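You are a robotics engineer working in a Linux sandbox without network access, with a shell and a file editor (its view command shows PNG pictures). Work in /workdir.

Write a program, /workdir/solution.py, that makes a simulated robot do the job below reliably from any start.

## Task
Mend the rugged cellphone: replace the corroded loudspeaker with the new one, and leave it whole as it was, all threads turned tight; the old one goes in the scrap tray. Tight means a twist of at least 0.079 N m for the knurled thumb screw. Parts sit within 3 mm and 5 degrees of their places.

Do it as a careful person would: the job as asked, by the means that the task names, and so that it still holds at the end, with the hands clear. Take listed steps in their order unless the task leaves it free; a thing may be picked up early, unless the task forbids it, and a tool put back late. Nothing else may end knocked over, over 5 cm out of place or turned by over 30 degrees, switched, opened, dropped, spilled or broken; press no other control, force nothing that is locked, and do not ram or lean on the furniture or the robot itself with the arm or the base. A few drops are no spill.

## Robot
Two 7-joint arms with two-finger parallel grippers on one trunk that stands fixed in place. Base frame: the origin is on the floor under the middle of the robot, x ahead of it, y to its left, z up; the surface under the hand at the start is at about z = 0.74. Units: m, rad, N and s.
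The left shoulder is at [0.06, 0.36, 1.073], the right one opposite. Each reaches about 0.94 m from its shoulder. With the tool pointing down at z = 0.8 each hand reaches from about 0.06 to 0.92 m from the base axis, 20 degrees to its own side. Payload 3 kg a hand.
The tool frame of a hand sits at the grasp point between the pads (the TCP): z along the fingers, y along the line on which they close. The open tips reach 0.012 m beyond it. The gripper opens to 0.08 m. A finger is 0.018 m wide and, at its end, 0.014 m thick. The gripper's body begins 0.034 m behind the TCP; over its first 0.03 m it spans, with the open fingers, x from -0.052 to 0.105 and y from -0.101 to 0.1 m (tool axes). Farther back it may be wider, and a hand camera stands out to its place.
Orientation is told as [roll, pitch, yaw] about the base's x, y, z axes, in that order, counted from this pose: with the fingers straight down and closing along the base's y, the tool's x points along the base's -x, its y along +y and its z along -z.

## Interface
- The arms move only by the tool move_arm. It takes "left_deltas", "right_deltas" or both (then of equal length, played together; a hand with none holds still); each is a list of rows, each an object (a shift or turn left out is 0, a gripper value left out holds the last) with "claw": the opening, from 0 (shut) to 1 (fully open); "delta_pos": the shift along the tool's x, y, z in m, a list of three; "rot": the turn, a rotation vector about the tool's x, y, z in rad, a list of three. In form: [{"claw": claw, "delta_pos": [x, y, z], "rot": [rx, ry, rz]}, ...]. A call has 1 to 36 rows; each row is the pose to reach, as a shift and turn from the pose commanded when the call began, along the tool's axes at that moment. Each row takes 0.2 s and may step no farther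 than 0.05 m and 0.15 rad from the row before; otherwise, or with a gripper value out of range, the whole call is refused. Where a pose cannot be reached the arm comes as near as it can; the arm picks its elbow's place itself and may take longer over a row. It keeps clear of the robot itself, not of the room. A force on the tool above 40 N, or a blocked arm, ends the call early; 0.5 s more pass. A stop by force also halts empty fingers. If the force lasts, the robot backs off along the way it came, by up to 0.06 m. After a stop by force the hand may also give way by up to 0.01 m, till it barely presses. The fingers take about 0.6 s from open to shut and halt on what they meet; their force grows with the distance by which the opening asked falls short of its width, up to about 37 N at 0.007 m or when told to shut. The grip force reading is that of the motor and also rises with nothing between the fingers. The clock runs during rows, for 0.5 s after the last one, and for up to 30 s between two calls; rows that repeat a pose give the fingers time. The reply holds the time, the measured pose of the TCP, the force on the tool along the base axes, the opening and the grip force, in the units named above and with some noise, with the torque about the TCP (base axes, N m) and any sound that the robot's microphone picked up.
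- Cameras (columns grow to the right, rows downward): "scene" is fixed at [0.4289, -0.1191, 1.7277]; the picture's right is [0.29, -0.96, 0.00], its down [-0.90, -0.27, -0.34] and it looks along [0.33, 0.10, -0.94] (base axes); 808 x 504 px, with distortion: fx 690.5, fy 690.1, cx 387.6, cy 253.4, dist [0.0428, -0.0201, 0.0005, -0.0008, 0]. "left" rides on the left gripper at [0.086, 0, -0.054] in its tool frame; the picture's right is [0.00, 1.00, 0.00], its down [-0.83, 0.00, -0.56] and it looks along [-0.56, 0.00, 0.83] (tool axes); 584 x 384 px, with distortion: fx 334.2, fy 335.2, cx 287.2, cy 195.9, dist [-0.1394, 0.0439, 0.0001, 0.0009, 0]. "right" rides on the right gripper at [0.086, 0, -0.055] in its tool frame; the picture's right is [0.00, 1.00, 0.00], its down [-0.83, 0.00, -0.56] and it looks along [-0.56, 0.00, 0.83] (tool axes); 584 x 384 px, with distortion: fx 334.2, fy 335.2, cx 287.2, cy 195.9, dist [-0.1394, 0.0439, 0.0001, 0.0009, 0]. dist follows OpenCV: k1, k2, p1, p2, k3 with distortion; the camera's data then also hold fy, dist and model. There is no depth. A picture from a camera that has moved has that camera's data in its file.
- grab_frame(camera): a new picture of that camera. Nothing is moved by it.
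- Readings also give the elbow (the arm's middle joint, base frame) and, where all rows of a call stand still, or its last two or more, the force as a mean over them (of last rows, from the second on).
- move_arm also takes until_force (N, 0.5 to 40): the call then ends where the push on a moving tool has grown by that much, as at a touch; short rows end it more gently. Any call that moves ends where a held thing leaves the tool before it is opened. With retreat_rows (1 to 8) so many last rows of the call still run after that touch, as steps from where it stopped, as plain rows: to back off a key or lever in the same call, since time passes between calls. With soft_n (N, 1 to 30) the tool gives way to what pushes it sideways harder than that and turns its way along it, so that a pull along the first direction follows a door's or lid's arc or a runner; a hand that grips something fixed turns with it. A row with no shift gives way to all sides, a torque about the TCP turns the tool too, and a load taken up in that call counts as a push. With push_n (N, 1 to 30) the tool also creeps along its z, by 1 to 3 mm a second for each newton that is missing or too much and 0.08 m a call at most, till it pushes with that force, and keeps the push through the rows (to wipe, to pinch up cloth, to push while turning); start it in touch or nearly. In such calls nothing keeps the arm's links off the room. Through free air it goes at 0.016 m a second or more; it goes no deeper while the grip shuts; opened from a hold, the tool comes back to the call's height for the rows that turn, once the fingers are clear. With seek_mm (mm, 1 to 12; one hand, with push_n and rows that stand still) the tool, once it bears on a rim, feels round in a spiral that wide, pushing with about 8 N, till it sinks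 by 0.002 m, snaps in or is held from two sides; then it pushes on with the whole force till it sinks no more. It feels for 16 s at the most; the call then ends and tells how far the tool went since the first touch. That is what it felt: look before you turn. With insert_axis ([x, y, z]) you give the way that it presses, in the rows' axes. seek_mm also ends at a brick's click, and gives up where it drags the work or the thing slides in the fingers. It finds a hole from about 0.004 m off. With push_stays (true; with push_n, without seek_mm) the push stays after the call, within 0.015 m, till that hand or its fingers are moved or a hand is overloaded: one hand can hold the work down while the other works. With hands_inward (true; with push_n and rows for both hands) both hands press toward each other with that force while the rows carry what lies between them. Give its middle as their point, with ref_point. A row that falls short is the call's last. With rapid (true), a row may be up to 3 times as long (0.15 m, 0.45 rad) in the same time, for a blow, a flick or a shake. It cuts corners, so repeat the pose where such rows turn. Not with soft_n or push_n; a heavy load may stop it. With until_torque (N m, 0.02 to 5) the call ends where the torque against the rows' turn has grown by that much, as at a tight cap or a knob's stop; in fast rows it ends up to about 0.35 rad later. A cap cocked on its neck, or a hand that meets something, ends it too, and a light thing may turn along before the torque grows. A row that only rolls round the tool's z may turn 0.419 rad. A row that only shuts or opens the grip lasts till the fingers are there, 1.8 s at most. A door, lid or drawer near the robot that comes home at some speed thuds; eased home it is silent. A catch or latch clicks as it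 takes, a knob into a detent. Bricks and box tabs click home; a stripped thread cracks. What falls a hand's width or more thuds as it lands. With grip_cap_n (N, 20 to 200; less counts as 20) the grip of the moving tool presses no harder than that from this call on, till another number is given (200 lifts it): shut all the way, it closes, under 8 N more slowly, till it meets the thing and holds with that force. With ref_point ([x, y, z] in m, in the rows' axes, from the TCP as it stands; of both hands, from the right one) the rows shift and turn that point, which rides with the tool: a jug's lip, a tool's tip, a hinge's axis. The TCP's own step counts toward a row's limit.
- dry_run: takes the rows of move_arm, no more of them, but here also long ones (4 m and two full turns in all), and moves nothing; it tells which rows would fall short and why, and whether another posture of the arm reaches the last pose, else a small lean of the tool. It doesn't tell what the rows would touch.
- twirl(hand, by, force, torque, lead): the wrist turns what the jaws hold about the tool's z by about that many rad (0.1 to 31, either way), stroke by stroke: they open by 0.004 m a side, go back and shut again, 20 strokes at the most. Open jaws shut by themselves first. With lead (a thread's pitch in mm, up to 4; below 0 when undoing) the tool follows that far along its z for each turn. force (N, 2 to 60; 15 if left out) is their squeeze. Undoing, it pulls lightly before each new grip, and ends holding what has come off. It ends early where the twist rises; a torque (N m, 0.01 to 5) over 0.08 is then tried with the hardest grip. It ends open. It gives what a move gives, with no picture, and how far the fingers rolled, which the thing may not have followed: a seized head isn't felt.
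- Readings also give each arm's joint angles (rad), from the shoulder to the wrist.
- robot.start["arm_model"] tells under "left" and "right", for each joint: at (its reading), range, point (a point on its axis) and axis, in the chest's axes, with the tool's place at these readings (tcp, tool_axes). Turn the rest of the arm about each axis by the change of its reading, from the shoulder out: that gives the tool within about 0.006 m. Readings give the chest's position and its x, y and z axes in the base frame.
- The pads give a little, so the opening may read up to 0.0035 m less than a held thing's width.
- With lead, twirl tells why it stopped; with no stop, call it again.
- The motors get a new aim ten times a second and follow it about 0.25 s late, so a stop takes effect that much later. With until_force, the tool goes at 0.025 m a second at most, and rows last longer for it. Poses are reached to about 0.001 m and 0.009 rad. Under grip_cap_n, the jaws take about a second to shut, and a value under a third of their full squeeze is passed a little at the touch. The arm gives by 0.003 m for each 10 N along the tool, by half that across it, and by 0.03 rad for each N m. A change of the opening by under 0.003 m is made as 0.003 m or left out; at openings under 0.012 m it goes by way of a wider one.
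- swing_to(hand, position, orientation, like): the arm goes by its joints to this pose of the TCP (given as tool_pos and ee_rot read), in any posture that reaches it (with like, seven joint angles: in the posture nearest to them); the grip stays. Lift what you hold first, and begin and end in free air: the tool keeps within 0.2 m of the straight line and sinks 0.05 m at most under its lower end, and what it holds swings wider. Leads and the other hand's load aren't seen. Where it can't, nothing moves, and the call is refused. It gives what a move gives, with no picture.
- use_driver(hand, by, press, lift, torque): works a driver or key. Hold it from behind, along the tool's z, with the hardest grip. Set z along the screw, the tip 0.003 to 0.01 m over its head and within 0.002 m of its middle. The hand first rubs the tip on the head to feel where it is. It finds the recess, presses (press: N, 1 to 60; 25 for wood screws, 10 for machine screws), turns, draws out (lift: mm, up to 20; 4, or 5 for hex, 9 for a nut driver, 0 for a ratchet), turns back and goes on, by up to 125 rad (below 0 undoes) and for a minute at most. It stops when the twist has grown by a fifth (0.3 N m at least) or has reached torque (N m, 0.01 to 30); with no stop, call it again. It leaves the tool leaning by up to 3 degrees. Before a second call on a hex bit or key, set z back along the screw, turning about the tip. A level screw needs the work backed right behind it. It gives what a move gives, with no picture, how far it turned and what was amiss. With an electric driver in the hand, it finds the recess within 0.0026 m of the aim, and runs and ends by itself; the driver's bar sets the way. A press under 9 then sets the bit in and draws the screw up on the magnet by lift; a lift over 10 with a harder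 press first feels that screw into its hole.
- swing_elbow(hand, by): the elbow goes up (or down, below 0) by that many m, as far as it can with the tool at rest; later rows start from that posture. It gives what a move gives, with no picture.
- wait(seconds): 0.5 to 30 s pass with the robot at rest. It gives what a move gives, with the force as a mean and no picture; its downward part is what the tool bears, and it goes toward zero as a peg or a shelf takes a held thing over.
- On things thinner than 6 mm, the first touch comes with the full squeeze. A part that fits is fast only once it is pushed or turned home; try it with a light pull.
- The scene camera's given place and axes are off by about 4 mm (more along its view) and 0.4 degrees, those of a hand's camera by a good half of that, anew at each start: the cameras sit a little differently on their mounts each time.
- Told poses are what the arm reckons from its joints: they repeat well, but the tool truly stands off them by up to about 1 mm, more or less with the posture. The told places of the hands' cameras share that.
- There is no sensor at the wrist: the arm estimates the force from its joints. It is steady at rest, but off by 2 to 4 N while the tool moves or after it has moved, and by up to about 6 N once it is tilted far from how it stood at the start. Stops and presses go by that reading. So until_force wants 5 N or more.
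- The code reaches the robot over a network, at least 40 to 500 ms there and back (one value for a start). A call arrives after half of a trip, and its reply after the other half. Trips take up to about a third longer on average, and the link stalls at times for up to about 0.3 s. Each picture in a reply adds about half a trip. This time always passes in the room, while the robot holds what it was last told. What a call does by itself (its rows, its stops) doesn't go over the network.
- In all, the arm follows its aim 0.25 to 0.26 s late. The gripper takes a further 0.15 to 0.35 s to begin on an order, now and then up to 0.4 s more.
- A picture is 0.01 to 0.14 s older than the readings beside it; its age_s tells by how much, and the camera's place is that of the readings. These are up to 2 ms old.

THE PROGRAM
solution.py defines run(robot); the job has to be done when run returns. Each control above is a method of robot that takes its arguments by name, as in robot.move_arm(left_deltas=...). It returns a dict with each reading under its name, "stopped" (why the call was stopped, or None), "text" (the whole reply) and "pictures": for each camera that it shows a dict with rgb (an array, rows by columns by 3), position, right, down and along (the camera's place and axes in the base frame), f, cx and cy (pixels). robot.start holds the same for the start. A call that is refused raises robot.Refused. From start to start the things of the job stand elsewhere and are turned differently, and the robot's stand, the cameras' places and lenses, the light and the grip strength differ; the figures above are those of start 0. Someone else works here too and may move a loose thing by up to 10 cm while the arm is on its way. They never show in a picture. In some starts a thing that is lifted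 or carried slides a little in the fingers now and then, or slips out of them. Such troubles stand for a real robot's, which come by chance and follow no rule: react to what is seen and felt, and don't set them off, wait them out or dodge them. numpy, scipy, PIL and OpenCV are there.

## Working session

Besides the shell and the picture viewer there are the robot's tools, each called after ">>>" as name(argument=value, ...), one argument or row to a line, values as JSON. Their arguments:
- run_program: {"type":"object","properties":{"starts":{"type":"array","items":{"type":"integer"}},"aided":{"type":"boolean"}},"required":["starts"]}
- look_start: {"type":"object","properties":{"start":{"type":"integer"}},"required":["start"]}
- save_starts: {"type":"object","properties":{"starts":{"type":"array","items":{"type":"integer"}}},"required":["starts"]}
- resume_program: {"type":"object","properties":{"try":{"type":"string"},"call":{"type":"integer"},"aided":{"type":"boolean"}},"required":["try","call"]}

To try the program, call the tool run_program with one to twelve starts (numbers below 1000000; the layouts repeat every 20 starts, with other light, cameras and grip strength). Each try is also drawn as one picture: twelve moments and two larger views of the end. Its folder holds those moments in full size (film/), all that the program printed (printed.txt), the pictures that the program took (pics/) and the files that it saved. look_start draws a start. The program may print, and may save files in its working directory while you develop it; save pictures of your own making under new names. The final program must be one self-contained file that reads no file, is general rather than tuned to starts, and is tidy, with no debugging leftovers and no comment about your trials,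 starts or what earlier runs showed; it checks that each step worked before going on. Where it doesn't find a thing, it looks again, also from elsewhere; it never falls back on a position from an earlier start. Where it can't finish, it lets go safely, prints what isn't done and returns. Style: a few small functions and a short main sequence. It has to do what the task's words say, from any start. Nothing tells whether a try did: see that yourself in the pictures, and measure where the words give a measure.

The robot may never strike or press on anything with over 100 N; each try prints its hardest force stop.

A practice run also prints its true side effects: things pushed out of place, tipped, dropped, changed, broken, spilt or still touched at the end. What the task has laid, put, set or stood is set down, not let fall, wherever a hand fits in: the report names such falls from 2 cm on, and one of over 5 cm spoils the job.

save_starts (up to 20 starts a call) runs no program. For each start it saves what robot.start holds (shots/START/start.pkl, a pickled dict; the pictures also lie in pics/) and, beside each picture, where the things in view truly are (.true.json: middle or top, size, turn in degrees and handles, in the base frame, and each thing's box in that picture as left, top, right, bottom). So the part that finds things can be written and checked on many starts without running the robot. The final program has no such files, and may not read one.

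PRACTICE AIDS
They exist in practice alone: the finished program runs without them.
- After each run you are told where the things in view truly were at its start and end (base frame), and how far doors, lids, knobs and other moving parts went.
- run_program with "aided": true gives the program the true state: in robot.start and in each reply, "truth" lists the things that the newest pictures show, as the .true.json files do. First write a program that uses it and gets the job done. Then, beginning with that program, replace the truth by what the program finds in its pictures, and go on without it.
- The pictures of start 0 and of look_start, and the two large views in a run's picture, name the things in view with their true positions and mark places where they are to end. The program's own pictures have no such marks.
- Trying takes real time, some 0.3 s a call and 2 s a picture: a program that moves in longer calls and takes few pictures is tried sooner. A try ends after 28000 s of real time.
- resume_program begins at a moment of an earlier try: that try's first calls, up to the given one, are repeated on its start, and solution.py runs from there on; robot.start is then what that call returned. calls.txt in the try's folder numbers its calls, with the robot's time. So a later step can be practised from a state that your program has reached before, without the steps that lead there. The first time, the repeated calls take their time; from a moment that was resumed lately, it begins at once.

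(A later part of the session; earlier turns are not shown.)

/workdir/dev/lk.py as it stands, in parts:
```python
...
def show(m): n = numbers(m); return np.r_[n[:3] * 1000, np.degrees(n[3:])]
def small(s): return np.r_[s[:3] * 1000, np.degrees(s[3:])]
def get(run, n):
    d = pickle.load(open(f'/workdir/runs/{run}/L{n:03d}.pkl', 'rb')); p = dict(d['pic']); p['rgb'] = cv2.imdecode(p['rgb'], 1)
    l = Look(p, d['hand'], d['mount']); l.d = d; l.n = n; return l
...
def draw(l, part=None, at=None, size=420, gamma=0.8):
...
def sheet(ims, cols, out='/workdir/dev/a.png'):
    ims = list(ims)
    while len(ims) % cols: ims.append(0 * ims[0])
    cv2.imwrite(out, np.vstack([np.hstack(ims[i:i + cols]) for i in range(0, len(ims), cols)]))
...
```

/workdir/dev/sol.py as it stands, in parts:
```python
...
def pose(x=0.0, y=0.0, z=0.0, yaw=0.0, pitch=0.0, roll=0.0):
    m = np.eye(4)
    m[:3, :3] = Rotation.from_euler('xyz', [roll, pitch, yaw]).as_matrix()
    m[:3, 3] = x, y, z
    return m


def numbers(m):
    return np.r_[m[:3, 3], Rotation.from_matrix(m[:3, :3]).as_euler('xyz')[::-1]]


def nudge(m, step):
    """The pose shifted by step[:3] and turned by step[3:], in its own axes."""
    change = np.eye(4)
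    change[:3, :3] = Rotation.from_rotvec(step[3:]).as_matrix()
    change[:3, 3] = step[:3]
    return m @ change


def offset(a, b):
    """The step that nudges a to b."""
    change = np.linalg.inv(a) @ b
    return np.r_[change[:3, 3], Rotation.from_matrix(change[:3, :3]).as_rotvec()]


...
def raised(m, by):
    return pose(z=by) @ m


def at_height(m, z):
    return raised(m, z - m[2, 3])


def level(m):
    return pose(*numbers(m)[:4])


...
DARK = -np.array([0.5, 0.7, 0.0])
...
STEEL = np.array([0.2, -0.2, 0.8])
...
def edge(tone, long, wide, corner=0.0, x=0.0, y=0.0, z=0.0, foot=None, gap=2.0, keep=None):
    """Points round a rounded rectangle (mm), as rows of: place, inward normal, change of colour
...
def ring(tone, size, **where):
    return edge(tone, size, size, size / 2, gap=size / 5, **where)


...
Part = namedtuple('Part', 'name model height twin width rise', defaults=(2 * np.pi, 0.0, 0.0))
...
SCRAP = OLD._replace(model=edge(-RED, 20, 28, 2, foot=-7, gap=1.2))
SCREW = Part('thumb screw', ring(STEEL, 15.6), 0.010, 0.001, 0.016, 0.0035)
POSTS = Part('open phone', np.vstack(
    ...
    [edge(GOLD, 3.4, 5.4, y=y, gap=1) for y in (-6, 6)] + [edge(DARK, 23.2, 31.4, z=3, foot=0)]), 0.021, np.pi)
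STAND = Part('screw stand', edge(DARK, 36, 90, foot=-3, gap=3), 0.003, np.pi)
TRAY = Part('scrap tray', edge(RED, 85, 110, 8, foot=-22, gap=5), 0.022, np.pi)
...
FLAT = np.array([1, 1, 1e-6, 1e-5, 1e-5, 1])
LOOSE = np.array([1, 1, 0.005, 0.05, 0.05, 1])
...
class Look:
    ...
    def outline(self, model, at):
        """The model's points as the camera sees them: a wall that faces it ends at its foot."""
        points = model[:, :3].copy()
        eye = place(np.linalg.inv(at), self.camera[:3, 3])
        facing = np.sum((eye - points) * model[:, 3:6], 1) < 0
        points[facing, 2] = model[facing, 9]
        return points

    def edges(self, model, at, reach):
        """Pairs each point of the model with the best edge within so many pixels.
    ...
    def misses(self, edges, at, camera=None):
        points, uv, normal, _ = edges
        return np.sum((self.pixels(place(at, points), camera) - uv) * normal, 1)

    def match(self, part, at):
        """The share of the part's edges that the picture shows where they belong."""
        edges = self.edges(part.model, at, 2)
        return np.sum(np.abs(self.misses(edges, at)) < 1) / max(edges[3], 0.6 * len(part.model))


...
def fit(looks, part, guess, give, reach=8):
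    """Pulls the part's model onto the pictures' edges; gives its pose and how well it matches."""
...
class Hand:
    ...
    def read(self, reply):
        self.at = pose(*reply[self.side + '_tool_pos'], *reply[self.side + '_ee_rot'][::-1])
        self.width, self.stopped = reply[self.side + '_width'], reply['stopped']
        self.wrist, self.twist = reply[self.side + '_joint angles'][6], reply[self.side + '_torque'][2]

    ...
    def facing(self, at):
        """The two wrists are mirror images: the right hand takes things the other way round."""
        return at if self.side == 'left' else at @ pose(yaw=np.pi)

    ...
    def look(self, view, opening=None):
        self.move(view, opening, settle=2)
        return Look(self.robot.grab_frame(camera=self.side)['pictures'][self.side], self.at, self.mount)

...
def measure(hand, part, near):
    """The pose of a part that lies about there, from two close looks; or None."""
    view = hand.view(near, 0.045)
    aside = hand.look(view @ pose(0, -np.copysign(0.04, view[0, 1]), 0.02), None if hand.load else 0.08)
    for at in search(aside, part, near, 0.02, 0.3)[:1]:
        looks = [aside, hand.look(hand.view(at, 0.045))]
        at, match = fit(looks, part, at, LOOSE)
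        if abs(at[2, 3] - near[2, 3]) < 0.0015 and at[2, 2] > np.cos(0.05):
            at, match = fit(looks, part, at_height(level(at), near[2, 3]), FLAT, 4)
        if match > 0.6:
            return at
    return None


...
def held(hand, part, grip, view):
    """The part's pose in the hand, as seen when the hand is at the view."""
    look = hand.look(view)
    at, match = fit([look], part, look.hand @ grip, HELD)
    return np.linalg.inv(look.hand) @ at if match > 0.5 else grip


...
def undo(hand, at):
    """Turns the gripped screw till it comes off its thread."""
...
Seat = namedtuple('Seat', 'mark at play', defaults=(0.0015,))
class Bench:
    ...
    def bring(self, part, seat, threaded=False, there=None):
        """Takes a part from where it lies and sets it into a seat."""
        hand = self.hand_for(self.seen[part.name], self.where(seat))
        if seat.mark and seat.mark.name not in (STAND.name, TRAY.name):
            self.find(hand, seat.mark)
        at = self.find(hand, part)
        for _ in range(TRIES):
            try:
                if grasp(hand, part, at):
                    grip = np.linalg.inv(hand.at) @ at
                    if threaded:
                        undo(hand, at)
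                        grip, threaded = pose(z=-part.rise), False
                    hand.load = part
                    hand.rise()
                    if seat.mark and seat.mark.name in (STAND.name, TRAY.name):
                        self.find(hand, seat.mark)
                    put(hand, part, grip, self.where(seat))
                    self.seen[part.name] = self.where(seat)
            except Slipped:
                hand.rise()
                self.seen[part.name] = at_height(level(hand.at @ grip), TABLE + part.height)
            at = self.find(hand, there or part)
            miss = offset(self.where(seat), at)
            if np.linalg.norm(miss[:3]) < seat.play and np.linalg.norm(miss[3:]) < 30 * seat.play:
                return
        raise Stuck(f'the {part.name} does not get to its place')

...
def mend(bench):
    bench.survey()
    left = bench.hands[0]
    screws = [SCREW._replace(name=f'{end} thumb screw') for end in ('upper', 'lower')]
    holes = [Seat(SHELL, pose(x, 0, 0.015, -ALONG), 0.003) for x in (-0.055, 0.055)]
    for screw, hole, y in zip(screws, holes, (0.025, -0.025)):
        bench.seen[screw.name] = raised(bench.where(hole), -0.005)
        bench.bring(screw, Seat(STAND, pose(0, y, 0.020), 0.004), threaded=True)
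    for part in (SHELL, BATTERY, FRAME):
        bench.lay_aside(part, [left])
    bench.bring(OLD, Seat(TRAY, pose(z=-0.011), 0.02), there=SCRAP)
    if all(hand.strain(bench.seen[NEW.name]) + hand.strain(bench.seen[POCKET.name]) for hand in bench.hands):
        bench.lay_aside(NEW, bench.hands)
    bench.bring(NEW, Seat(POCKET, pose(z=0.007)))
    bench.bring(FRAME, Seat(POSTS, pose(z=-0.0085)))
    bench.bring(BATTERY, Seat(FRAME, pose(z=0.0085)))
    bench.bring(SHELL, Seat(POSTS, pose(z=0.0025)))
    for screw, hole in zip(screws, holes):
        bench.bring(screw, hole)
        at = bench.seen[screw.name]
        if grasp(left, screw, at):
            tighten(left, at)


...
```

View /workdir/dev/b.png

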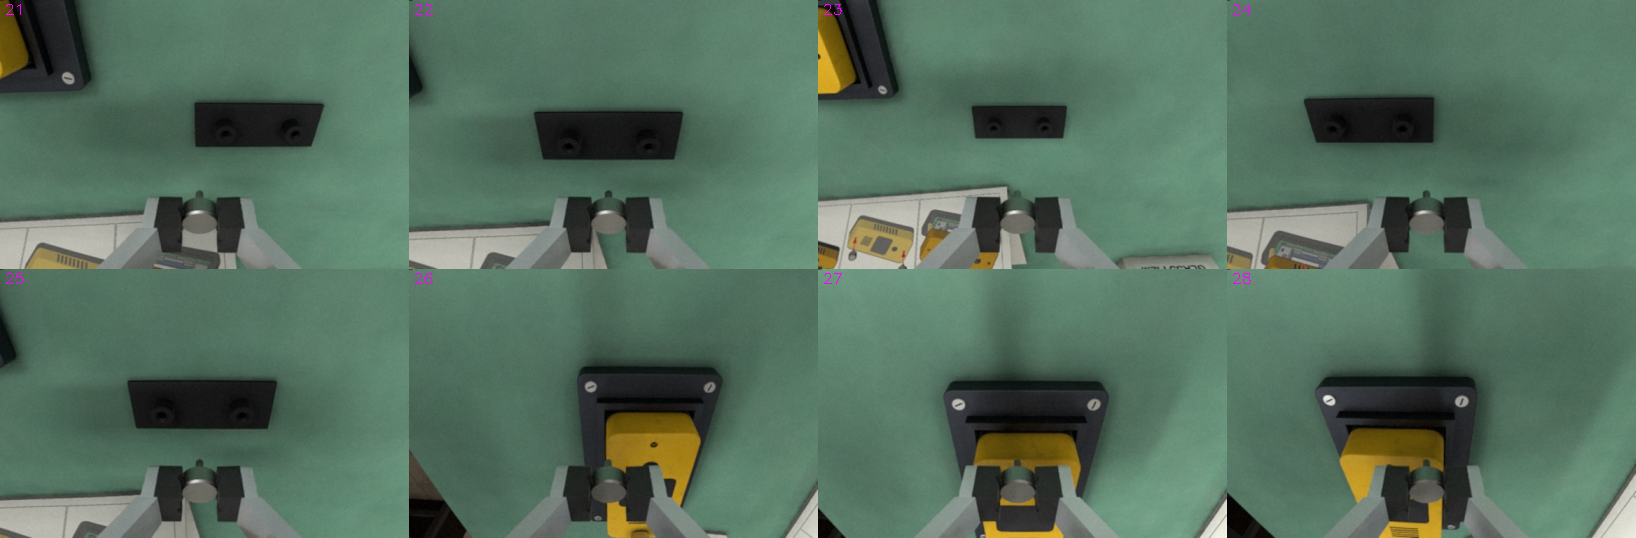

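View /workdir/dev/a.png

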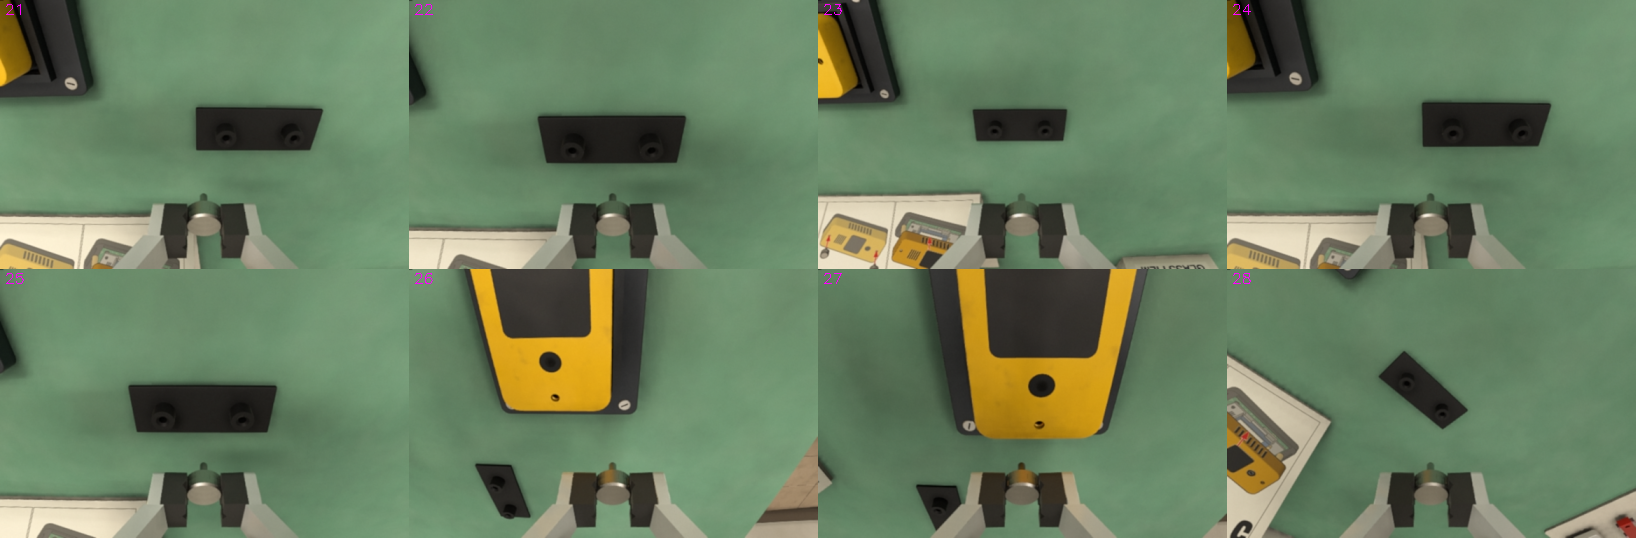

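```bash
cd /workdir/dev; cat > mf.py <<'E'
from lk import *
from scipy.optimize import least_squares
def refine(make, p0, groups, free=None, give=FLAT, verbose=True):
    """make(p)->model; groups: list of (looks, pose)"""
    p = np.array(p0, float); free = list(range(len(p))) if free is None else free
    ats = [g[1] for g in groups]; use = [k for k in range(6) if give[k] > 1e-4]
    for reach in (5, 3, 2, 2, 2):
        M = make(p); rowsJ, rowsR, rowsG = [], [], []
        D = []
        for k in free:
            for e in (1e-4, -1e-4):
                q = p.copy(); q[k] += e; Mq = make(q)
                if len(Mq) == len(M): break
            D.append((Mq, e))
        A, b = [], []
        for gi, (looks, _) in enumerate(groups):
            for l in looks:
                E = l.edges(M, ats[gi], reach); O = l.outline(M, ats[gi])
                if not len(E[0]): continue
                idx = np.argmin(np.linalg.norm(E[0][:, None] - O[None], axis=2), 1)
                r = l.misses(E, ats[gi]); w = 1 / np.hypot(1, r / max(0.4, reach / 4))
                J = np.zeros((len(r), len(free) + len(use) * len(groups)))
                for j, (Mq, e) in enumerate(D):
                    Oq = Mq[:, :3].copy(); foot = O[:, 2] != M[:, 2]; Oq[foot, 2] = Mq[foot, 9]
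                    J[:, j] = (l.misses((Oq[idx],) + E[1:], ats[gi]) - r) / e
                for j, k in enumerate(use): J[:, len(free) + len(use) * gi + j] = (l.misses(E, nudge(ats[gi], np.eye(6)[k] * 1e-6)) - r) / 1e-6
                A.append(J * w[:, None]); b.append(r * w)
        prior = np.diag(np.r_[[0.1] * len(free), np.tile(1 / give[use], len(groups))])
        A = np.vstack(A + [prior]); b = np.concatenate(b + [np.zeros(len(prior))])
        x = -np.linalg.lstsq(A, b, rcond=None)[0]; p[free] += x[:len(free)]
        for gi in range(len(groups)):
            s = np.zeros(6); s[use] = x[len(free) + len(use) * gi:][:len(use)]; ats[gi] = nudge(ats[gi], s)
    part = Part('x', make(p), 0)
    if verbose:
        print('params', p, '+-', 0.3 * np.sqrt(np.diag(np.linalg.inv(A.T @ A)))[:len(free)])
        for (looks, at0), at in zip(groups, ats): print('   ', [l.n for l in looks], show(at), 'moved', small(offset(at0, at))[[0, 1, 2, 5]], np.array([l.match(part, at) for l in looks]), 'loose', small(offset(at, fit(looks, part, at, LOOSE, 4)[0]))[2:5])
    return p, ats, part
E
cat > t10.py <<'E'
from mf import *
G = [([get('016_start4', n) for n in ns], pose(.688, .31, .743)) for ns in ((21, 22), (24, 25))] + [([get('016_start11', n) for n in ns], pose(.838, .26, .743)) for ns in ((21, 22), (24, 25), (29, 30))]
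p, ats, part = refine(lambda p: edge(DARK, p[0], p[1], z=p[2], foot=p[3], gap=3), [36, 90, 0, -3], G)
p, ats, part = refine(lambda p: edge(DARK, p[0], p[1], z=p[2], foot=p[3], gap=3), [36, 90, 0, -3], G, [0, 1, 2])
ims = [draw(l, part, at, gamma=0.5) for (L, _), at in zip(G[::2], ats[::2]) for l in L][:4]
G = [([get('016_start4', n) for n in (19, 20)], pose(.608, .165, .791)), ([get('016_start11', n) for n in (19, 20)], pose(.758, .115, .791)), ([get('016_start4', n) for n in (36, 37)], pose(.6295, .1835, .770))]
p, ats, part = refine(lambda p: ring(STEEL, p[0], z=p[1]), [15.6, 0], G)
ims += [draw(l, part, at) for (L, _), at in zip(G, ats) for l in L]
l = get('016_start4', 22); ims.append(draw(l, part, l.hand @ pose(z=-0.0035)))
l = get('016_start11', 22); ims.append(draw(l, part, l.hand @ pose(z=-0.0035)))
sheet(ims, 4)
E
python t10.py
```

```text
params [36.18 89.61 -0.69 -1.67] +- [0.15 0.05 0.07 0.27]
    [21, 22] [687.39 309.96 743.00   0.20   0.00   0.00] moved [-0.61 -0.04  0.00  0.20] [1.00 1.00] loose [-0.16  0.13  0.03]
    [24, 25] [687.38 310.05 743.00   0.14   0.00   0.00] moved [-0.62  0.05  0.00  0.14] [1.00 1.00] loose [-0.22  0.04 -0.06]
    [21, 22] [837.67 259.73 743.00  -0.09   0.00   0.00] moved [-0.33 -0.27  0.00 -0.09] [1.00 1.00] loose [ 0.18 -0.09  0.04]
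    [24, 25] [837.76 259.64 743.00  -0.06   0.00   0.00] moved [-0.24 -0.36  0.00 -0.06] [1.00 1.00] loose [ 0.11  0.25 -0.04]
    [29, 30] [837.46 259.82 743.00  -0.05   0.00   0.00] moved [-0.54 -0.18  0.00 -0.05] [1.00 1.00] loose [ 0.04 -0.08  0.02]
params [35.50 89.61 -0.70 -3.00] +- [0.06 0.05 0.07]
    [21, 22] [687.72 309.97 743.00   0.21   0.00   0.00] moved [-0.28 -0.03  0.00  0.21] [1.00 1.00] loose [-0.13  0.12  0.02]
    [24, 25] [687.70 310.05 743.00   0.13   0.00   0.00] moved [-0.30  0.05  0.00  0.13] [1.00 1.00] loose [-0.20  0.09 -0.14]
    [21, 22] [838.03 259.73 743.00  -0.09   0.00   0.00] moved [ 0.03 -0.27  0.00 -0.09] [1.00 1.00] loose [ 0.21 -0.10  0.14]
    [24, 25] [838.11 259.63 743.00  -0.06   0.00   0.00] moved [ 0.11 -0.37  0.00 -0.06] [1.00 1.00] loose [0.14 0.23 0.02]
    [29, 30] [837.81 259.81 743.00  -0.04   0.00   0.00] moved [-0.19 -0.19  0.00 -0.04] [1.00 1.00] loose [ 0.07 -0.07  0.10]
params [16.31 -0.54] +- [0.04 0.13]
    [19, 20] [607.49 164.98 791.00  -0.06   0.00   0.00] moved [-0.51 -0.02  0.00 -0.06] [0.88 0.88] loose [-0.48 -0.14  0.55]
    [19, 20] [757.72 114.47 791.00  -0.00   0.00   0.00] moved [-0.28 -0.53  0.00 -0.00] [0.94 0.88] loose [-0.16 -0.79  0.16]
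    [36, 37] [629.38 183.11 770.00   0.10   0.00   0.00] moved [-0.12 -0.39  0.00  0.10] [1.00 1.00] loose [ 0.21  0.27 -1.03]
```

View /workdir/dev/a.png

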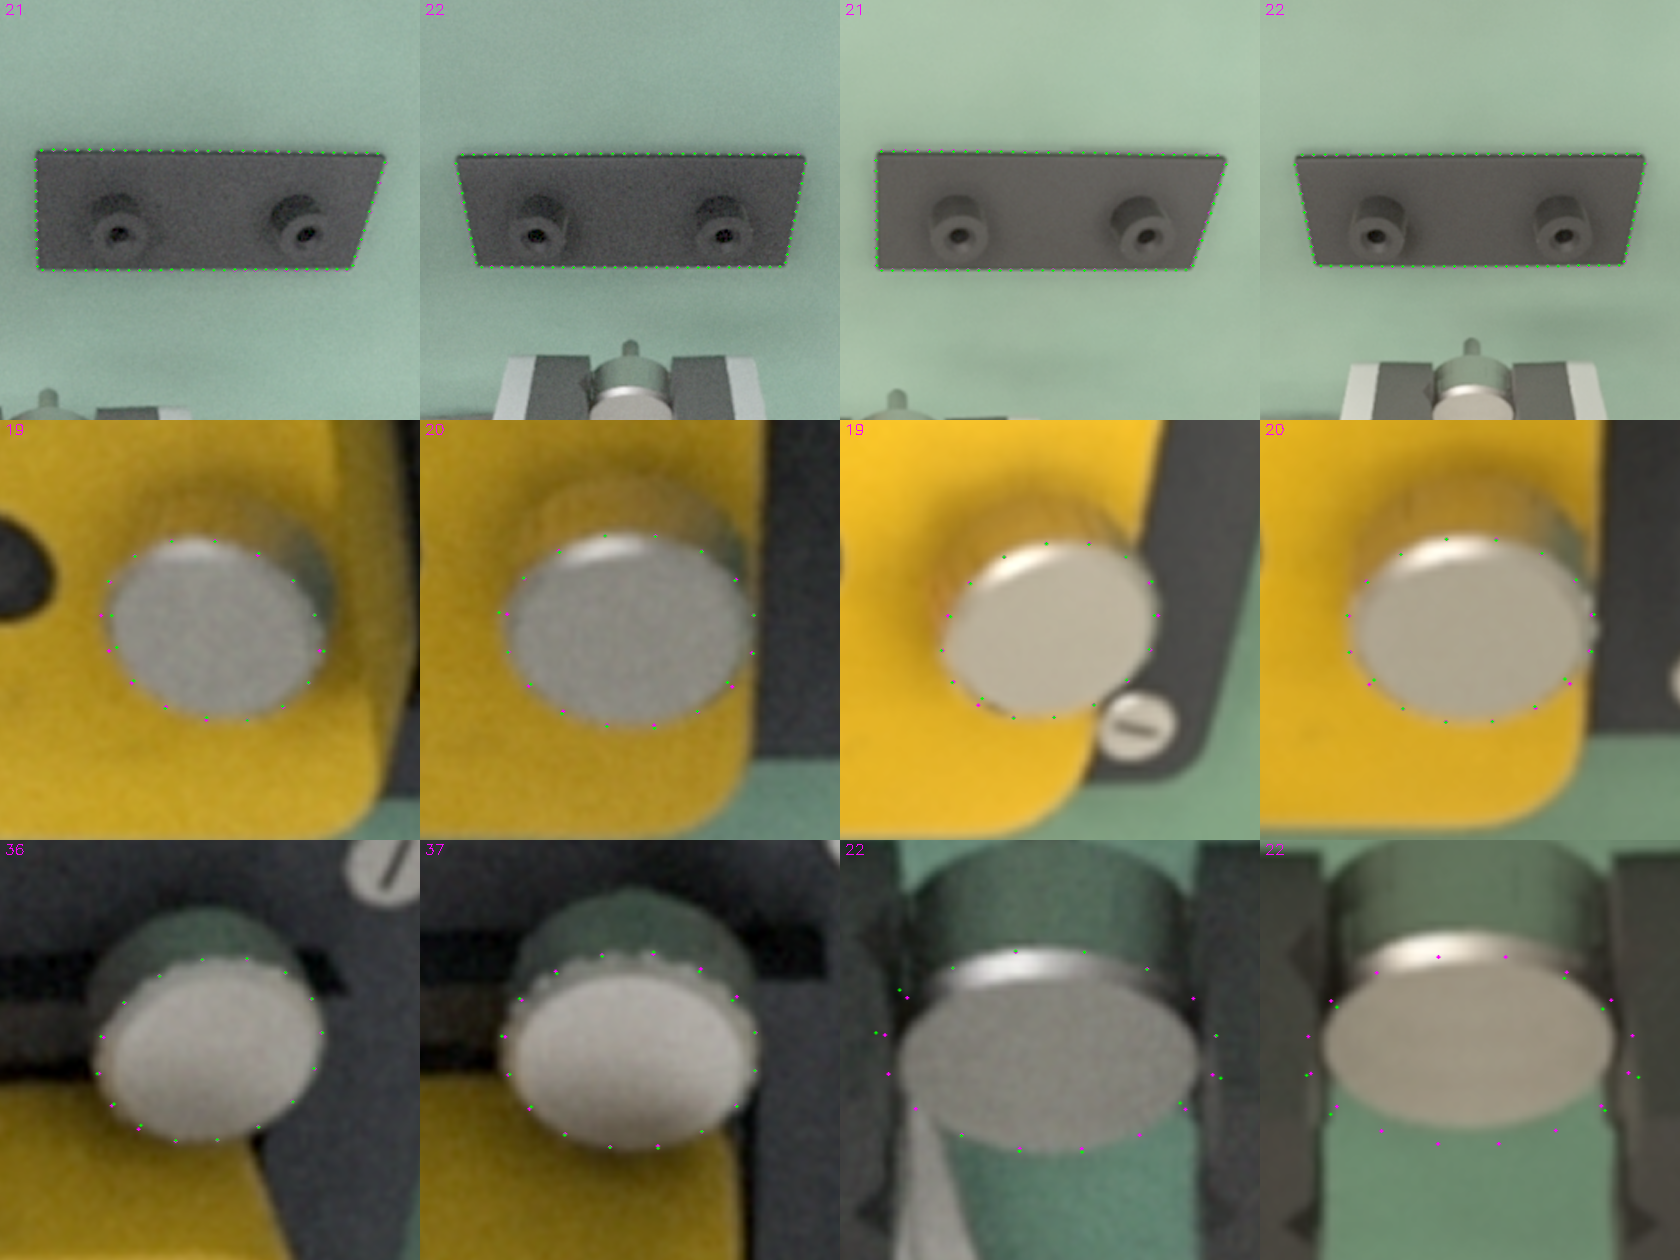

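```bash
cd /workdir; cat > dev/ed.py <<'E'
s = open('/workdir/dev/sol.py').read()
def rep(a, b, n=1):
    global s
    assert s.count(a) == n, (s.count(a), a)
    s = s.replace(a, b)
def between(a, b, new):
    global s
    i = s.index(a); j = s.index(b, i) if b else len(s)
    s = s[:i] + new + s[j:]
def save(extra=''):
    open('/workdir/dev/sol.py', 'w').write(s)
    open('/workdir/solution.py', 'w').write(s + open('/workdir/dev/hook.py').read() + extra)
E
cd dev; cat > t10.py <<'E'
from mf import *
G = [([get('016_start4', n) for n in ns], pose(.688, .31, .7425)) for ns in ((21, 22), (24, 25))] + [([get('016_start11', n) for n in ns], pose(.838, .26, .7425)) for ns in ((21, 22), (24, 25), (29, 30))]
mk = lambda p: np.vstack([edge(DARK, p[0], p[1], z=p[2], foot=p[3], gap=4)] + [ring(DARK, p[4], x=p[6], y=y, z=p[5]) for y in (-25, 25)])
p, ats, part = refine(mk, [35.5, 89.6, 0, -2.5, 4.5, 10.5, 0], G, [0, 1, 2, 4, 5])
p, ats, part = refine(mk, [35.5, 89.6, 0, -2.5, 4.5, 10.5, 0], G, [0, 1, 4, 6])
E
python t10.py; python - <<'E'
from ed import *
import ed
rep("STAND = Part('screw stand', edge(DARK, 36, 90, foot=-3, gap=3), 0.003, np.pi)", """STAND = Part('screw stand', np.vstack(
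    [edge(DARK, 35.6, 89.6, foot=-2.5, gap=4)] + [ring(DARK, 4.2, y=y, z=10.5) for y in (-25, 25)]), 0.0025, np.pi)""")
rep("ring(STEEL, 15.6)", "ring(STEEL, 16.2, z=-0.6)")
between("        if abs(at[2, 3] - near[2, 3]) < 0.0015 and", "    return None", '''        if match > 0.7:
            if at[2, 2] > np.cos(0.05):
                top = near[2, 3] if abs(at[2, 3] - near[2, 3]) < 0.0015 else at[2, 3]
                at, _ = fit(looks, part, at_height(level(at), top), FLAT, 4)
            return at
''')
rep('''                    grip = np.linalg.inv(hand.at) @ at
                    if threaded:
                        undo(hand, at)
                        grip, threaded = pose(z=-part.rise), False
''', '''                    if threaded:
                        undo(hand, at)
                        at, threaded = pose(*raised(at, 0.009)[:3, 3], numbers(hand.at)[3]), False
                    x, _, z, _, pitch, _ = numbers(np.linalg.inv(hand.at) @ at)
                    grip = pose(x, 0, z) @ hand.facing(pose(pitch=pitch))
''')
rep("Seat(STAND, pose(0, y, 0.020), 0.004)", "Seat(STAND, pose(0, y, 0.0205), 0.004)")
rep("    return np.linalg.inv(look.hand) @ at if match > 0.5 else grip", "    return grip")
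save()
E
```

```text
params [36.07 90.06 -0.90 -2.50  4.67  8.13  0.00] +- [0.06 0.05 0.07 0.03 0.05]
    [21, 22] [688.01 310.05 742.50   0.22   0.00   0.00] moved [0.01 0.05 0.00 0.22] [0.84 0.81] loose [-0.04 -0.39  0.16]
    [24, 25] [687.98 309.96 742.50   0.11   0.00   0.00] moved [-0.02 -0.04  0.00  0.11] [0.82 0.82] loose [-0.05  0.94  0.09]
    [21, 22] [838.34 260.01 742.50  -0.08   0.00   0.00] moved [ 0.34  0.01  0.00 -0.08] [0.83 0.85] loose [ 0.08 -0.96  0.06]
    [24, 25] [838.41 259.78 742.50  -0.05   0.00   0.00] moved [ 0.41 -0.22  0.00 -0.05] [0.83 0.83] loose [ 0.08 -0.33 -0.02]
    [29, 30] [838.12 259.75 742.50  -0.05   0.00   0.00] moved [ 0.12 -0.25  0.00 -0.05] [0.82 0.82] loose [0.17 0.32 0.16]
params [35.33 89.49  0.00 -2.50  5.07 10.50 -1.07] +- [0.02 0.02 0.03 0.02]
    [21, 22] [687.63 309.97 742.50   0.22   0.00   0.00] moved [-0.37 -0.03  0.00  0.22] [0.85 0.82] loose [-0.11 -0.49 -0.03]
    [24, 25] [687.62 310.02 742.50   0.14   0.00   0.00] moved [-0.38  0.02  0.00  0.14] [0.84 0.83] loose [-0.14  0.89 -0.14]
    [21, 22] [837.96 259.75 742.50  -0.11   0.00   0.00] moved [-0.04 -0.25  0.00 -0.11] [0.83 0.81] loose [ 0.19 -0.38  0.18]
    [24, 25] [838.03 259.66 742.50  -0.06   0.00   0.00] moved [ 0.03 -0.34  0.00 -0.06] [0.82 0.81] loose [ 0.17 -0.15  0.03]
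    [29, 30] [837.73 259.81 742.50  -0.05   0.00   0.00] moved [-0.27 -0.19  0.00 -0.05] [0.85 0.82] loose [0.03 0.31 0.06]
```

>>> run_program(
  starts=[4,11],
  aided=true,
)

```text
start 4: the program ran to its end; ended at 529 s after 110 calls; force stops 0; side effects: none; picture: runs/017_start4/film.png
truly, at the start (base frame, m): new loudspeaker middle [0.694, -0.059, 0.755], turned -105.0 degrees; yellow rear shell middle [0.608, 0.11, 0.771], turned -90.0 degrees; knurled thumb screw middle [0.608, 0.165, 0.782], turned -90.0 degrees; knurled thumb screw middle [0.608, 0.055, 0.782], turned -90.0 degrees; scrap tray top [0.538, -0.13, 0.744], turned -90.0 degrees; rugged cellphone middle [0.608, 0.11, 0.766], turned -90.0 degrees; scrap tray middle [0.538, -0.13, 0.751], turned -90.0 degrees; screw stand middle [0.688, 0.31, 0.746], turned -90.0 degrees; spare part rest middle [0.694, -0.059, 0.746], turned -105.0 degrees; leaflet middle [0.897, 0.101, 0.873], turned -82.0 degrees
truly, at the end (base frame, m): new loudspeaker middle [0.694, -0.059, 0.755], turned -105.0 degrees; yellow rear shell middle [0.608, 0.11, 0.771], turned -90.0 degrees; knurled thumb screw middle [0.688, 0.334, 0.753], turned -98.0 degrees; knurled thumb screw middle [0.596, 0.193, 0.761], turned -177.0 degrees; scrap tray top [0.538, -0.13, 0.744], turned -90.0 degrees; screw stand middle [0.688, 0.31, 0.746], turned -90.0 degrees; scrap tray middle [0.538, -0.13, 0.751], turned -90.0 degrees; rugged cellphone middle [0.608, 0.11, 0.766], turned -90.0 degrees; module board middle [0.603, -0.675, 0.746], turned -90.0 degrees
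Not finished: the screw stand is nowhere to be seen
calls 110 looks 41 t 528.9

start 11: the program ran to its end; ended at 514 s after 109 calls; force stops 0; side effects: none; picture: runs/017_start11/film.png
truly, at the start (base frame, m): new loudspeaker middle [0.847, -0.166, 0.755], turned -124.0 degrees; yellow rear shell middle [0.758, 0.06, 0.771], turned -90.0 degrees; knurled thumb screw middle [0.758, 0.115, 0.782], turned -90.0 degrees; knurled thumb screw middle [0.758, 0.005, 0.782], turned -90.0 degrees; scrap tray top [0.688, -0.18, 0.744], turned -90.0 degrees; rugged cellphone middle [0.758, 0.06, 0.766], turned -90.0 degrees; screw stand middle [0.838, 0.26, 0.746], turned -90.0 degrees; scrap tray middle [0.688, -0.18, 0.751], turned -90.0 degrees
truly, at the end (base frame, m): new loudspeaker middle [0.847, -0.166, 0.755], turned -124.0 degrees; yellow rear shell middle [0.758, 0.06, 0.771], turned -90.0 degrees; knurled thumb screw middle [0.837, 0.285, 0.753], turned -98.0 degrees; knurled thumb screw middle [0.681, 0.167, 0.748], turned 37.0 degrees; scrap tray top [0.688, -0.18, 0.744], turned -90.0 degrees; scrap tray middle [0.688, -0.18, 0.751], turned -90.0 degrees
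Not finished: the screw stand is nowhere to be seen
calls 109 looks 40 t 514.4
```

```bash
cd /workdir; for s in 4 11; do awk '$1>=53' runs/017_start$s/log.txt | cut -c1-230 | grep -v "move_ l [0-9]*  \[" | head -24; done; cd dev; cat > t10.py <<'E'
from mf import *
ims = []
for run, c in (('017_start4', (.688, .31)), ('017_start11', (.838, .26))):
    for n in (23, 25, 28, 29):
        l = get(run, n); at, m = fit([l], STAND, pose(*c, .7425), FLAT, 4); print(n, m); ims.append(draw(l, STAND, at, gamma=0.5))
sheet(ims, 4)
E
python t10.py
```

```text
  53   267.5     move_ l 1 {'until_force': 20} [607.6 165.1 808.5 112.1  -0.1   0.4] F [ 0.3 -0.8 -0.8] Tz 0.02 w 0.0147 g 37.2  
  57   273.9   fit LOOSE screw stand [21, 22] [687.9 309.9 742.1   0.1  -0.3  -0.0] 0.71 step [ 0.3  0.1 -0.4 -0.0 -0.3 -0.0] true [688, 310, 746, -90.0, 0]
  57   273.9   fit FLAT screw stand [21, 22] [687.7 309.9 742.5   0.1   0.0   0.0] 0.71 step [-0.2  0.0 -0.0  0.0  0.0  0.0] true [688, 310, 746, -90.0, 0]
  57   273.9 put upper thumb screw grip [ 0.4  0.0 -4.6  0.0  0.0  0.0] goal [687.6 334.9 763.0   0.1   0.0   0.0]
  59   275.6   fit HELD upper thumb screw [23] [689.0 334.7 803.7   0.3   0.2   0.0] 0.31 step [ 1.3 -0.6 -0.2  0.0 -0.0 -0.0] true [688, 335, 796, -93.0, 1]
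  61   282.1     move_ l 21 {'until_force': 6} [687.3 335.0 766.5   0.3   0.2   0.0] F [-0.3 -0.8  0.8] Tz 0.04 w 0.0147 g 36.5 STOP 
  63   285.8     move_ l 7 {'until_force': 20} [687.1 334.4 807.3   0.3   0.2   0.0] F [1.1 0.6 0.7] Tz 0.02 w 0.0296 g 0.1  
  63   285.8 put done, true [688, 334, 753, -98.0, 4]
  67   289.2   fit LOOSE upper thumb screw [24, 25] [688.3 333.7 760.9   0.1  -0.2   2.1] 0.94 step [ 1.4 -0.7 -2.1  2.1 -0.2 -0.0] true [688, 334, 753, -98.0, 4]
  67   289.2   fit FLAT upper thumb screw [24, 25] [688.3 333.8 760.9   0.2   0.0   0.0] 1.0 step [-0.0  0.1  0.0  0.0  0.0  0.0] true [688, 334, 753, -98.0, 4]
  67   289.2 === bring lower thumb screw to screw stand
  71   294.0   fit LOOSE lower thumb screw [26, 27] [607.5  55.1 790.9   0.0   0.1  -0.8] 1.0 step [ 0.1 -0.0 -0.1 -0.8  0.1  0.0] true [608, 55, 782, -90.0, 0]
  71   294.0   fit FLAT lower thumb screw [26, 27] [607.3  55.1 791.0   0.0   0.0  -0.0] 1.0 step [-0.1  0.0 -0.0 -0.0  0.0  0.0] true [608, 55, 782, -90.0, 0]
  73   298.1     move_ l 7 {'until_force': 8} [607.4  54.8 795.0   0.1  -0.1   0.0] F [-1.0  0.0 -1.0] Tz 0.04 w 0.03 g 0.1  
  75   362.1     twirl l 0 {'by': -31, 'force': 20, 'lead': -0.8} [607.6  54.7 796.3 100.8   0.2   0.3] F [0.3 1.9 0.8] Tz -0.02 w 0.025 g 0.1  ['fingers rolled: -14.312', 'strokes: 6']
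  77   438.2     twirl l 0 {'by': -31, 'force': 20, 'lead': -0.8} [607.7  55.0 798.3 101.1   0.0   0.1] F [ 1.8 -0.1 -1.4] Tz 0.12 w 0.025 g 0.1  ['fingers rolled: -15.708', 'strokes: 6']
  79   483.9     twirl l 0 {'by': -31, 'force': 20, 'lead': -0.8} [607.8  55.7 803.5 101.2   0.4   0.1] F [ 1.3 -0.9 -0.9] Tz 0.03 w 0.0149 g 17.4 STOP ['fingers rolled: -9.425', 'strokes: 4', 'stopped: it has come off its thread 
  80   485.4     move_ l 1 {'until_force': 20} [608.1  55.7 808.8 101.2   0.4   0.1] F [ 0.7  1.2 -0.2] Tz -0.01 w 0.0147 g 37.0  
  84   491.4   fit LOOSE screw stand [28, 29] [688.3 310.1 741.5  -0.2  -0.1  -0.4] 0.64 step [ 0.6 -0.4 -1.0 -0.4 -0.1 -0.2] true [688, 310, 746, -90.0, 0]
  92   501.4   fit LOOSE screw stand [32, 33] [687.7 290.0 742.5  -0.1   0.5  -0.3] 0.46 step [ 0.0  0.4  0.0 -0.3  0.6 -0.2] true [688, 310, 746, -90.0, 0]
  98   509.5   fit LOOSE screw stand [35, 36] [688.5 328.2 741.4   0.4  -0.3   0.3] 0.47 step [ 0.6 -0.5 -1.1  0.3 -0.3  0.5] true [688, 310, 746, -90.0, 0]
 104   517.9   fit LOOSE screw stand [38, 39] [687.9 309.7 741.8   0.5   0.2   0.7] 0.66 step [ 0.4  0.1 -0.7  0.7  0.2  0.6] true [688, 310, 746, -90.0, 0]
 108   524.1   fit LOOSE screw stand [40, 41] [604.4 182.0 747.4 -91.1  -1.6  -2.6] 0.58 step [-2.3 -0.1  4.9 -2.6 -1.6 -1.0] true None
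 110   528.9     move_ r 1  [ 449.2 -399.0 1001.1    0.0   -0.1    0.1] F [-0.1  0.1 -1.1] Tz -0.12 w 0.08 g 0.1  
  53   257.5     move_ l 1 {'until_force': 20} [757.9 115.6 808.6  90.4  -0.2   0.1] F [-2.1  1.5 -2.0] Tz -0.01 w 0.0145 g 38.8  
  57   262.9   fit LOOSE screw stand [21, 22] [838.0 259.7 742.1  -0.4   0.3  -0.4] 0.72 step [ 0.3 -0.0 -0.4 -0.4  0.3 -0.2] true [838, 260, 746, -90.0, 0]
  57   262.9   fit FLAT screw stand [21, 22] [837.8 259.6 742.5  -0.1   0.0   0.0] 0.71 step [-0.3 -0.1 -0.0  0.0  0.0  0.3] true [838, 260, 746, -90.0, 0]
  57   262.9 put upper thumb screw grip [-1.1  0.0 -3.4  0.0  0.2  0.0] goal [837.8 284.6 763.0  -0.1   0.0   0.0]
  59   264.3   fit HELD upper thumb screw [23] [839.0 284.4 805.4  -0.3  -0.4  -0.0] 0.62 step [ 0.8 -0.1  0.4 -0.0 -0.4 -0.0] true [839, 285, 797, -96.0, 0]
  61   269.7     move_ l 22 {'until_force': 6} [838.9 284.5 771.6  -0.3  -0.2   0.0] F [-2.1  2.7  1.0] Tz -0.02 w 0.0145 g 38.8 STOP 
  62   272.5     move_ l 3 {'push_n': 8, 'seek_mm': 3} [837.0 285.0 765.5  -0.3  -0.5   0.0] F [-1.3  2.3  0.7] Tz 0.01 w 0.0147 g 39.2 STOP ['the left tool went since the first touch: [-0.002, 0.0008, -0.006]', 'stopped in row 3 
  64   275.7     move_ l 8 {'until_force': 20} [837.4 284.9 806.8  -0.3  -0.5   0.0] F [-0.6  2.9 -1.9] Tz -0.07 w 0.0297 g 0.0  
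  64   275.7 put done, true [837, 285, 753, -98.0, 4]
  68   278.7   fit LOOSE upper thumb screw [24, 25] [836.6 283.8 762.2  -0.1   0.7   2.0] 0.97 step [ 0.6  0.4 -0.8  2.0  0.8  0.0] true [837, 285, 753, -98.0, 4]
  68   278.7   fit FLAT upper thumb screw [24, 25] [836.0 283.7 763.0  -0.1  -0.0   0.0] 0.84 step [-0.6 -0.0 -0.0  0.0 -0.0 -0.0] true [837, 285, 753, -98.0, 4]
  68   278.7 === bring lower thumb screw to screw stand
  72   283.2   fit LOOSE lower thumb screw [26, 27] [757.8   4.9 790.9  -0.1  -0.1  -0.5] 0.91 step [ 0.1  0.0 -0.1 -0.5 -0.1  0.0] true [758, 5, 782, -90.0, 0]
  72   283.2   fit FLAT lower thumb screw [26, 27] [757.7   4.9 791.0  -0.1   0.0  -0.0] 0.88 step [-0.1 -0.1 -0.0 -0.0  0.0  0.0] true [758, 5, 782, -90.0, 0]
  74   286.9     move_ l 7 {'until_force': 8} [758.3   4.6 794.8  -0.1   0.0   0.1] F [0.4 1.3 1.8] Tz -0.04 w 0.0305 g 0.0  
  76   350.6     twirl l 0 {'by': -31, 'force': 20, 'lead': -0.8} [758.0   5.1 796.9  80.4  -0.4  -0.3] F [1.1 1.3 0.6] Tz -0.02 w 0.025 g 0.0  ['fingers rolled: -13.963', 'strokes: 5']
  78   427.4     twirl l 0 {'by': -31, 'force': 20, 'lead': -0.8} [757.9   5.1 799.7  80.7  -0.6  -0.1] F [-0.3  1.4  0.8] Tz -0.08 w 0.025 g 0.0  ['fingers rolled: -15.708', 'strokes: 6']
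  80   473.2     twirl l 0 {'by': -31, 'force': 20, 'lead': -0.8} [757.8   4.8 805.5  80.8  -0.2  -0.1] F [ 0.9  1.3 -0.6] Tz 0.04 w 0.015 g 17.1 STOP ['fingers rolled: -9.425', 'strokes: 4', 'stopped: it has come off its thread a
  81   474.5     move_ l 1 {'until_force': 20} [757.9   5.1 808.5  80.8  -0.2  -0.1] F [ 0.7  1.2 -1.5] Tz -0.01 w 0.0145 g 39.2  
  85   479.5   fit LOOSE screw stand [28, 29] [837.3 260.1 742.3   0.3   0.5   0.1] 0.64 step [ 0.2 -0.1 -0.2  0.1  0.5 -0.0] true [837, 260, 746, -90.0, 0]
  97   494.4   fit LOOSE screw stand [34, 35] [731.0  21.2 737.2   0.6  -2.0   1.2] 0.36 step [ 6.3 -0.7 -5.3  1.2 -2.0  0.7] true [837, 260, 746, -90.0, 0]
 105   505.1   fit LOOSE screw stand [38, 39] [837.4 260.0 742.1   0.2   0.4   0.0] 0.64 step [ 0.2 -0.1 -0.4  0.0  0.4  0.0] true [837, 260, 746, -90.0, 0]
 109   514.4     move_ r 1  [ 450.3 -399.4  999.9    0.1    0.1   -0.1] F [ 0.1  1.2 -0.3] Tz -0.03 w 0.08 g 0.0  
 109   514.4 end; cpu 6.7363453
23 0.723404255319149
25 0.6702127659574468
28 0.648936170212766
29 0.6702127659574468
23 0.7021276595744681
25 0.6382978723404256
28 0.6382978723404256
29 0.6276595744680851
```

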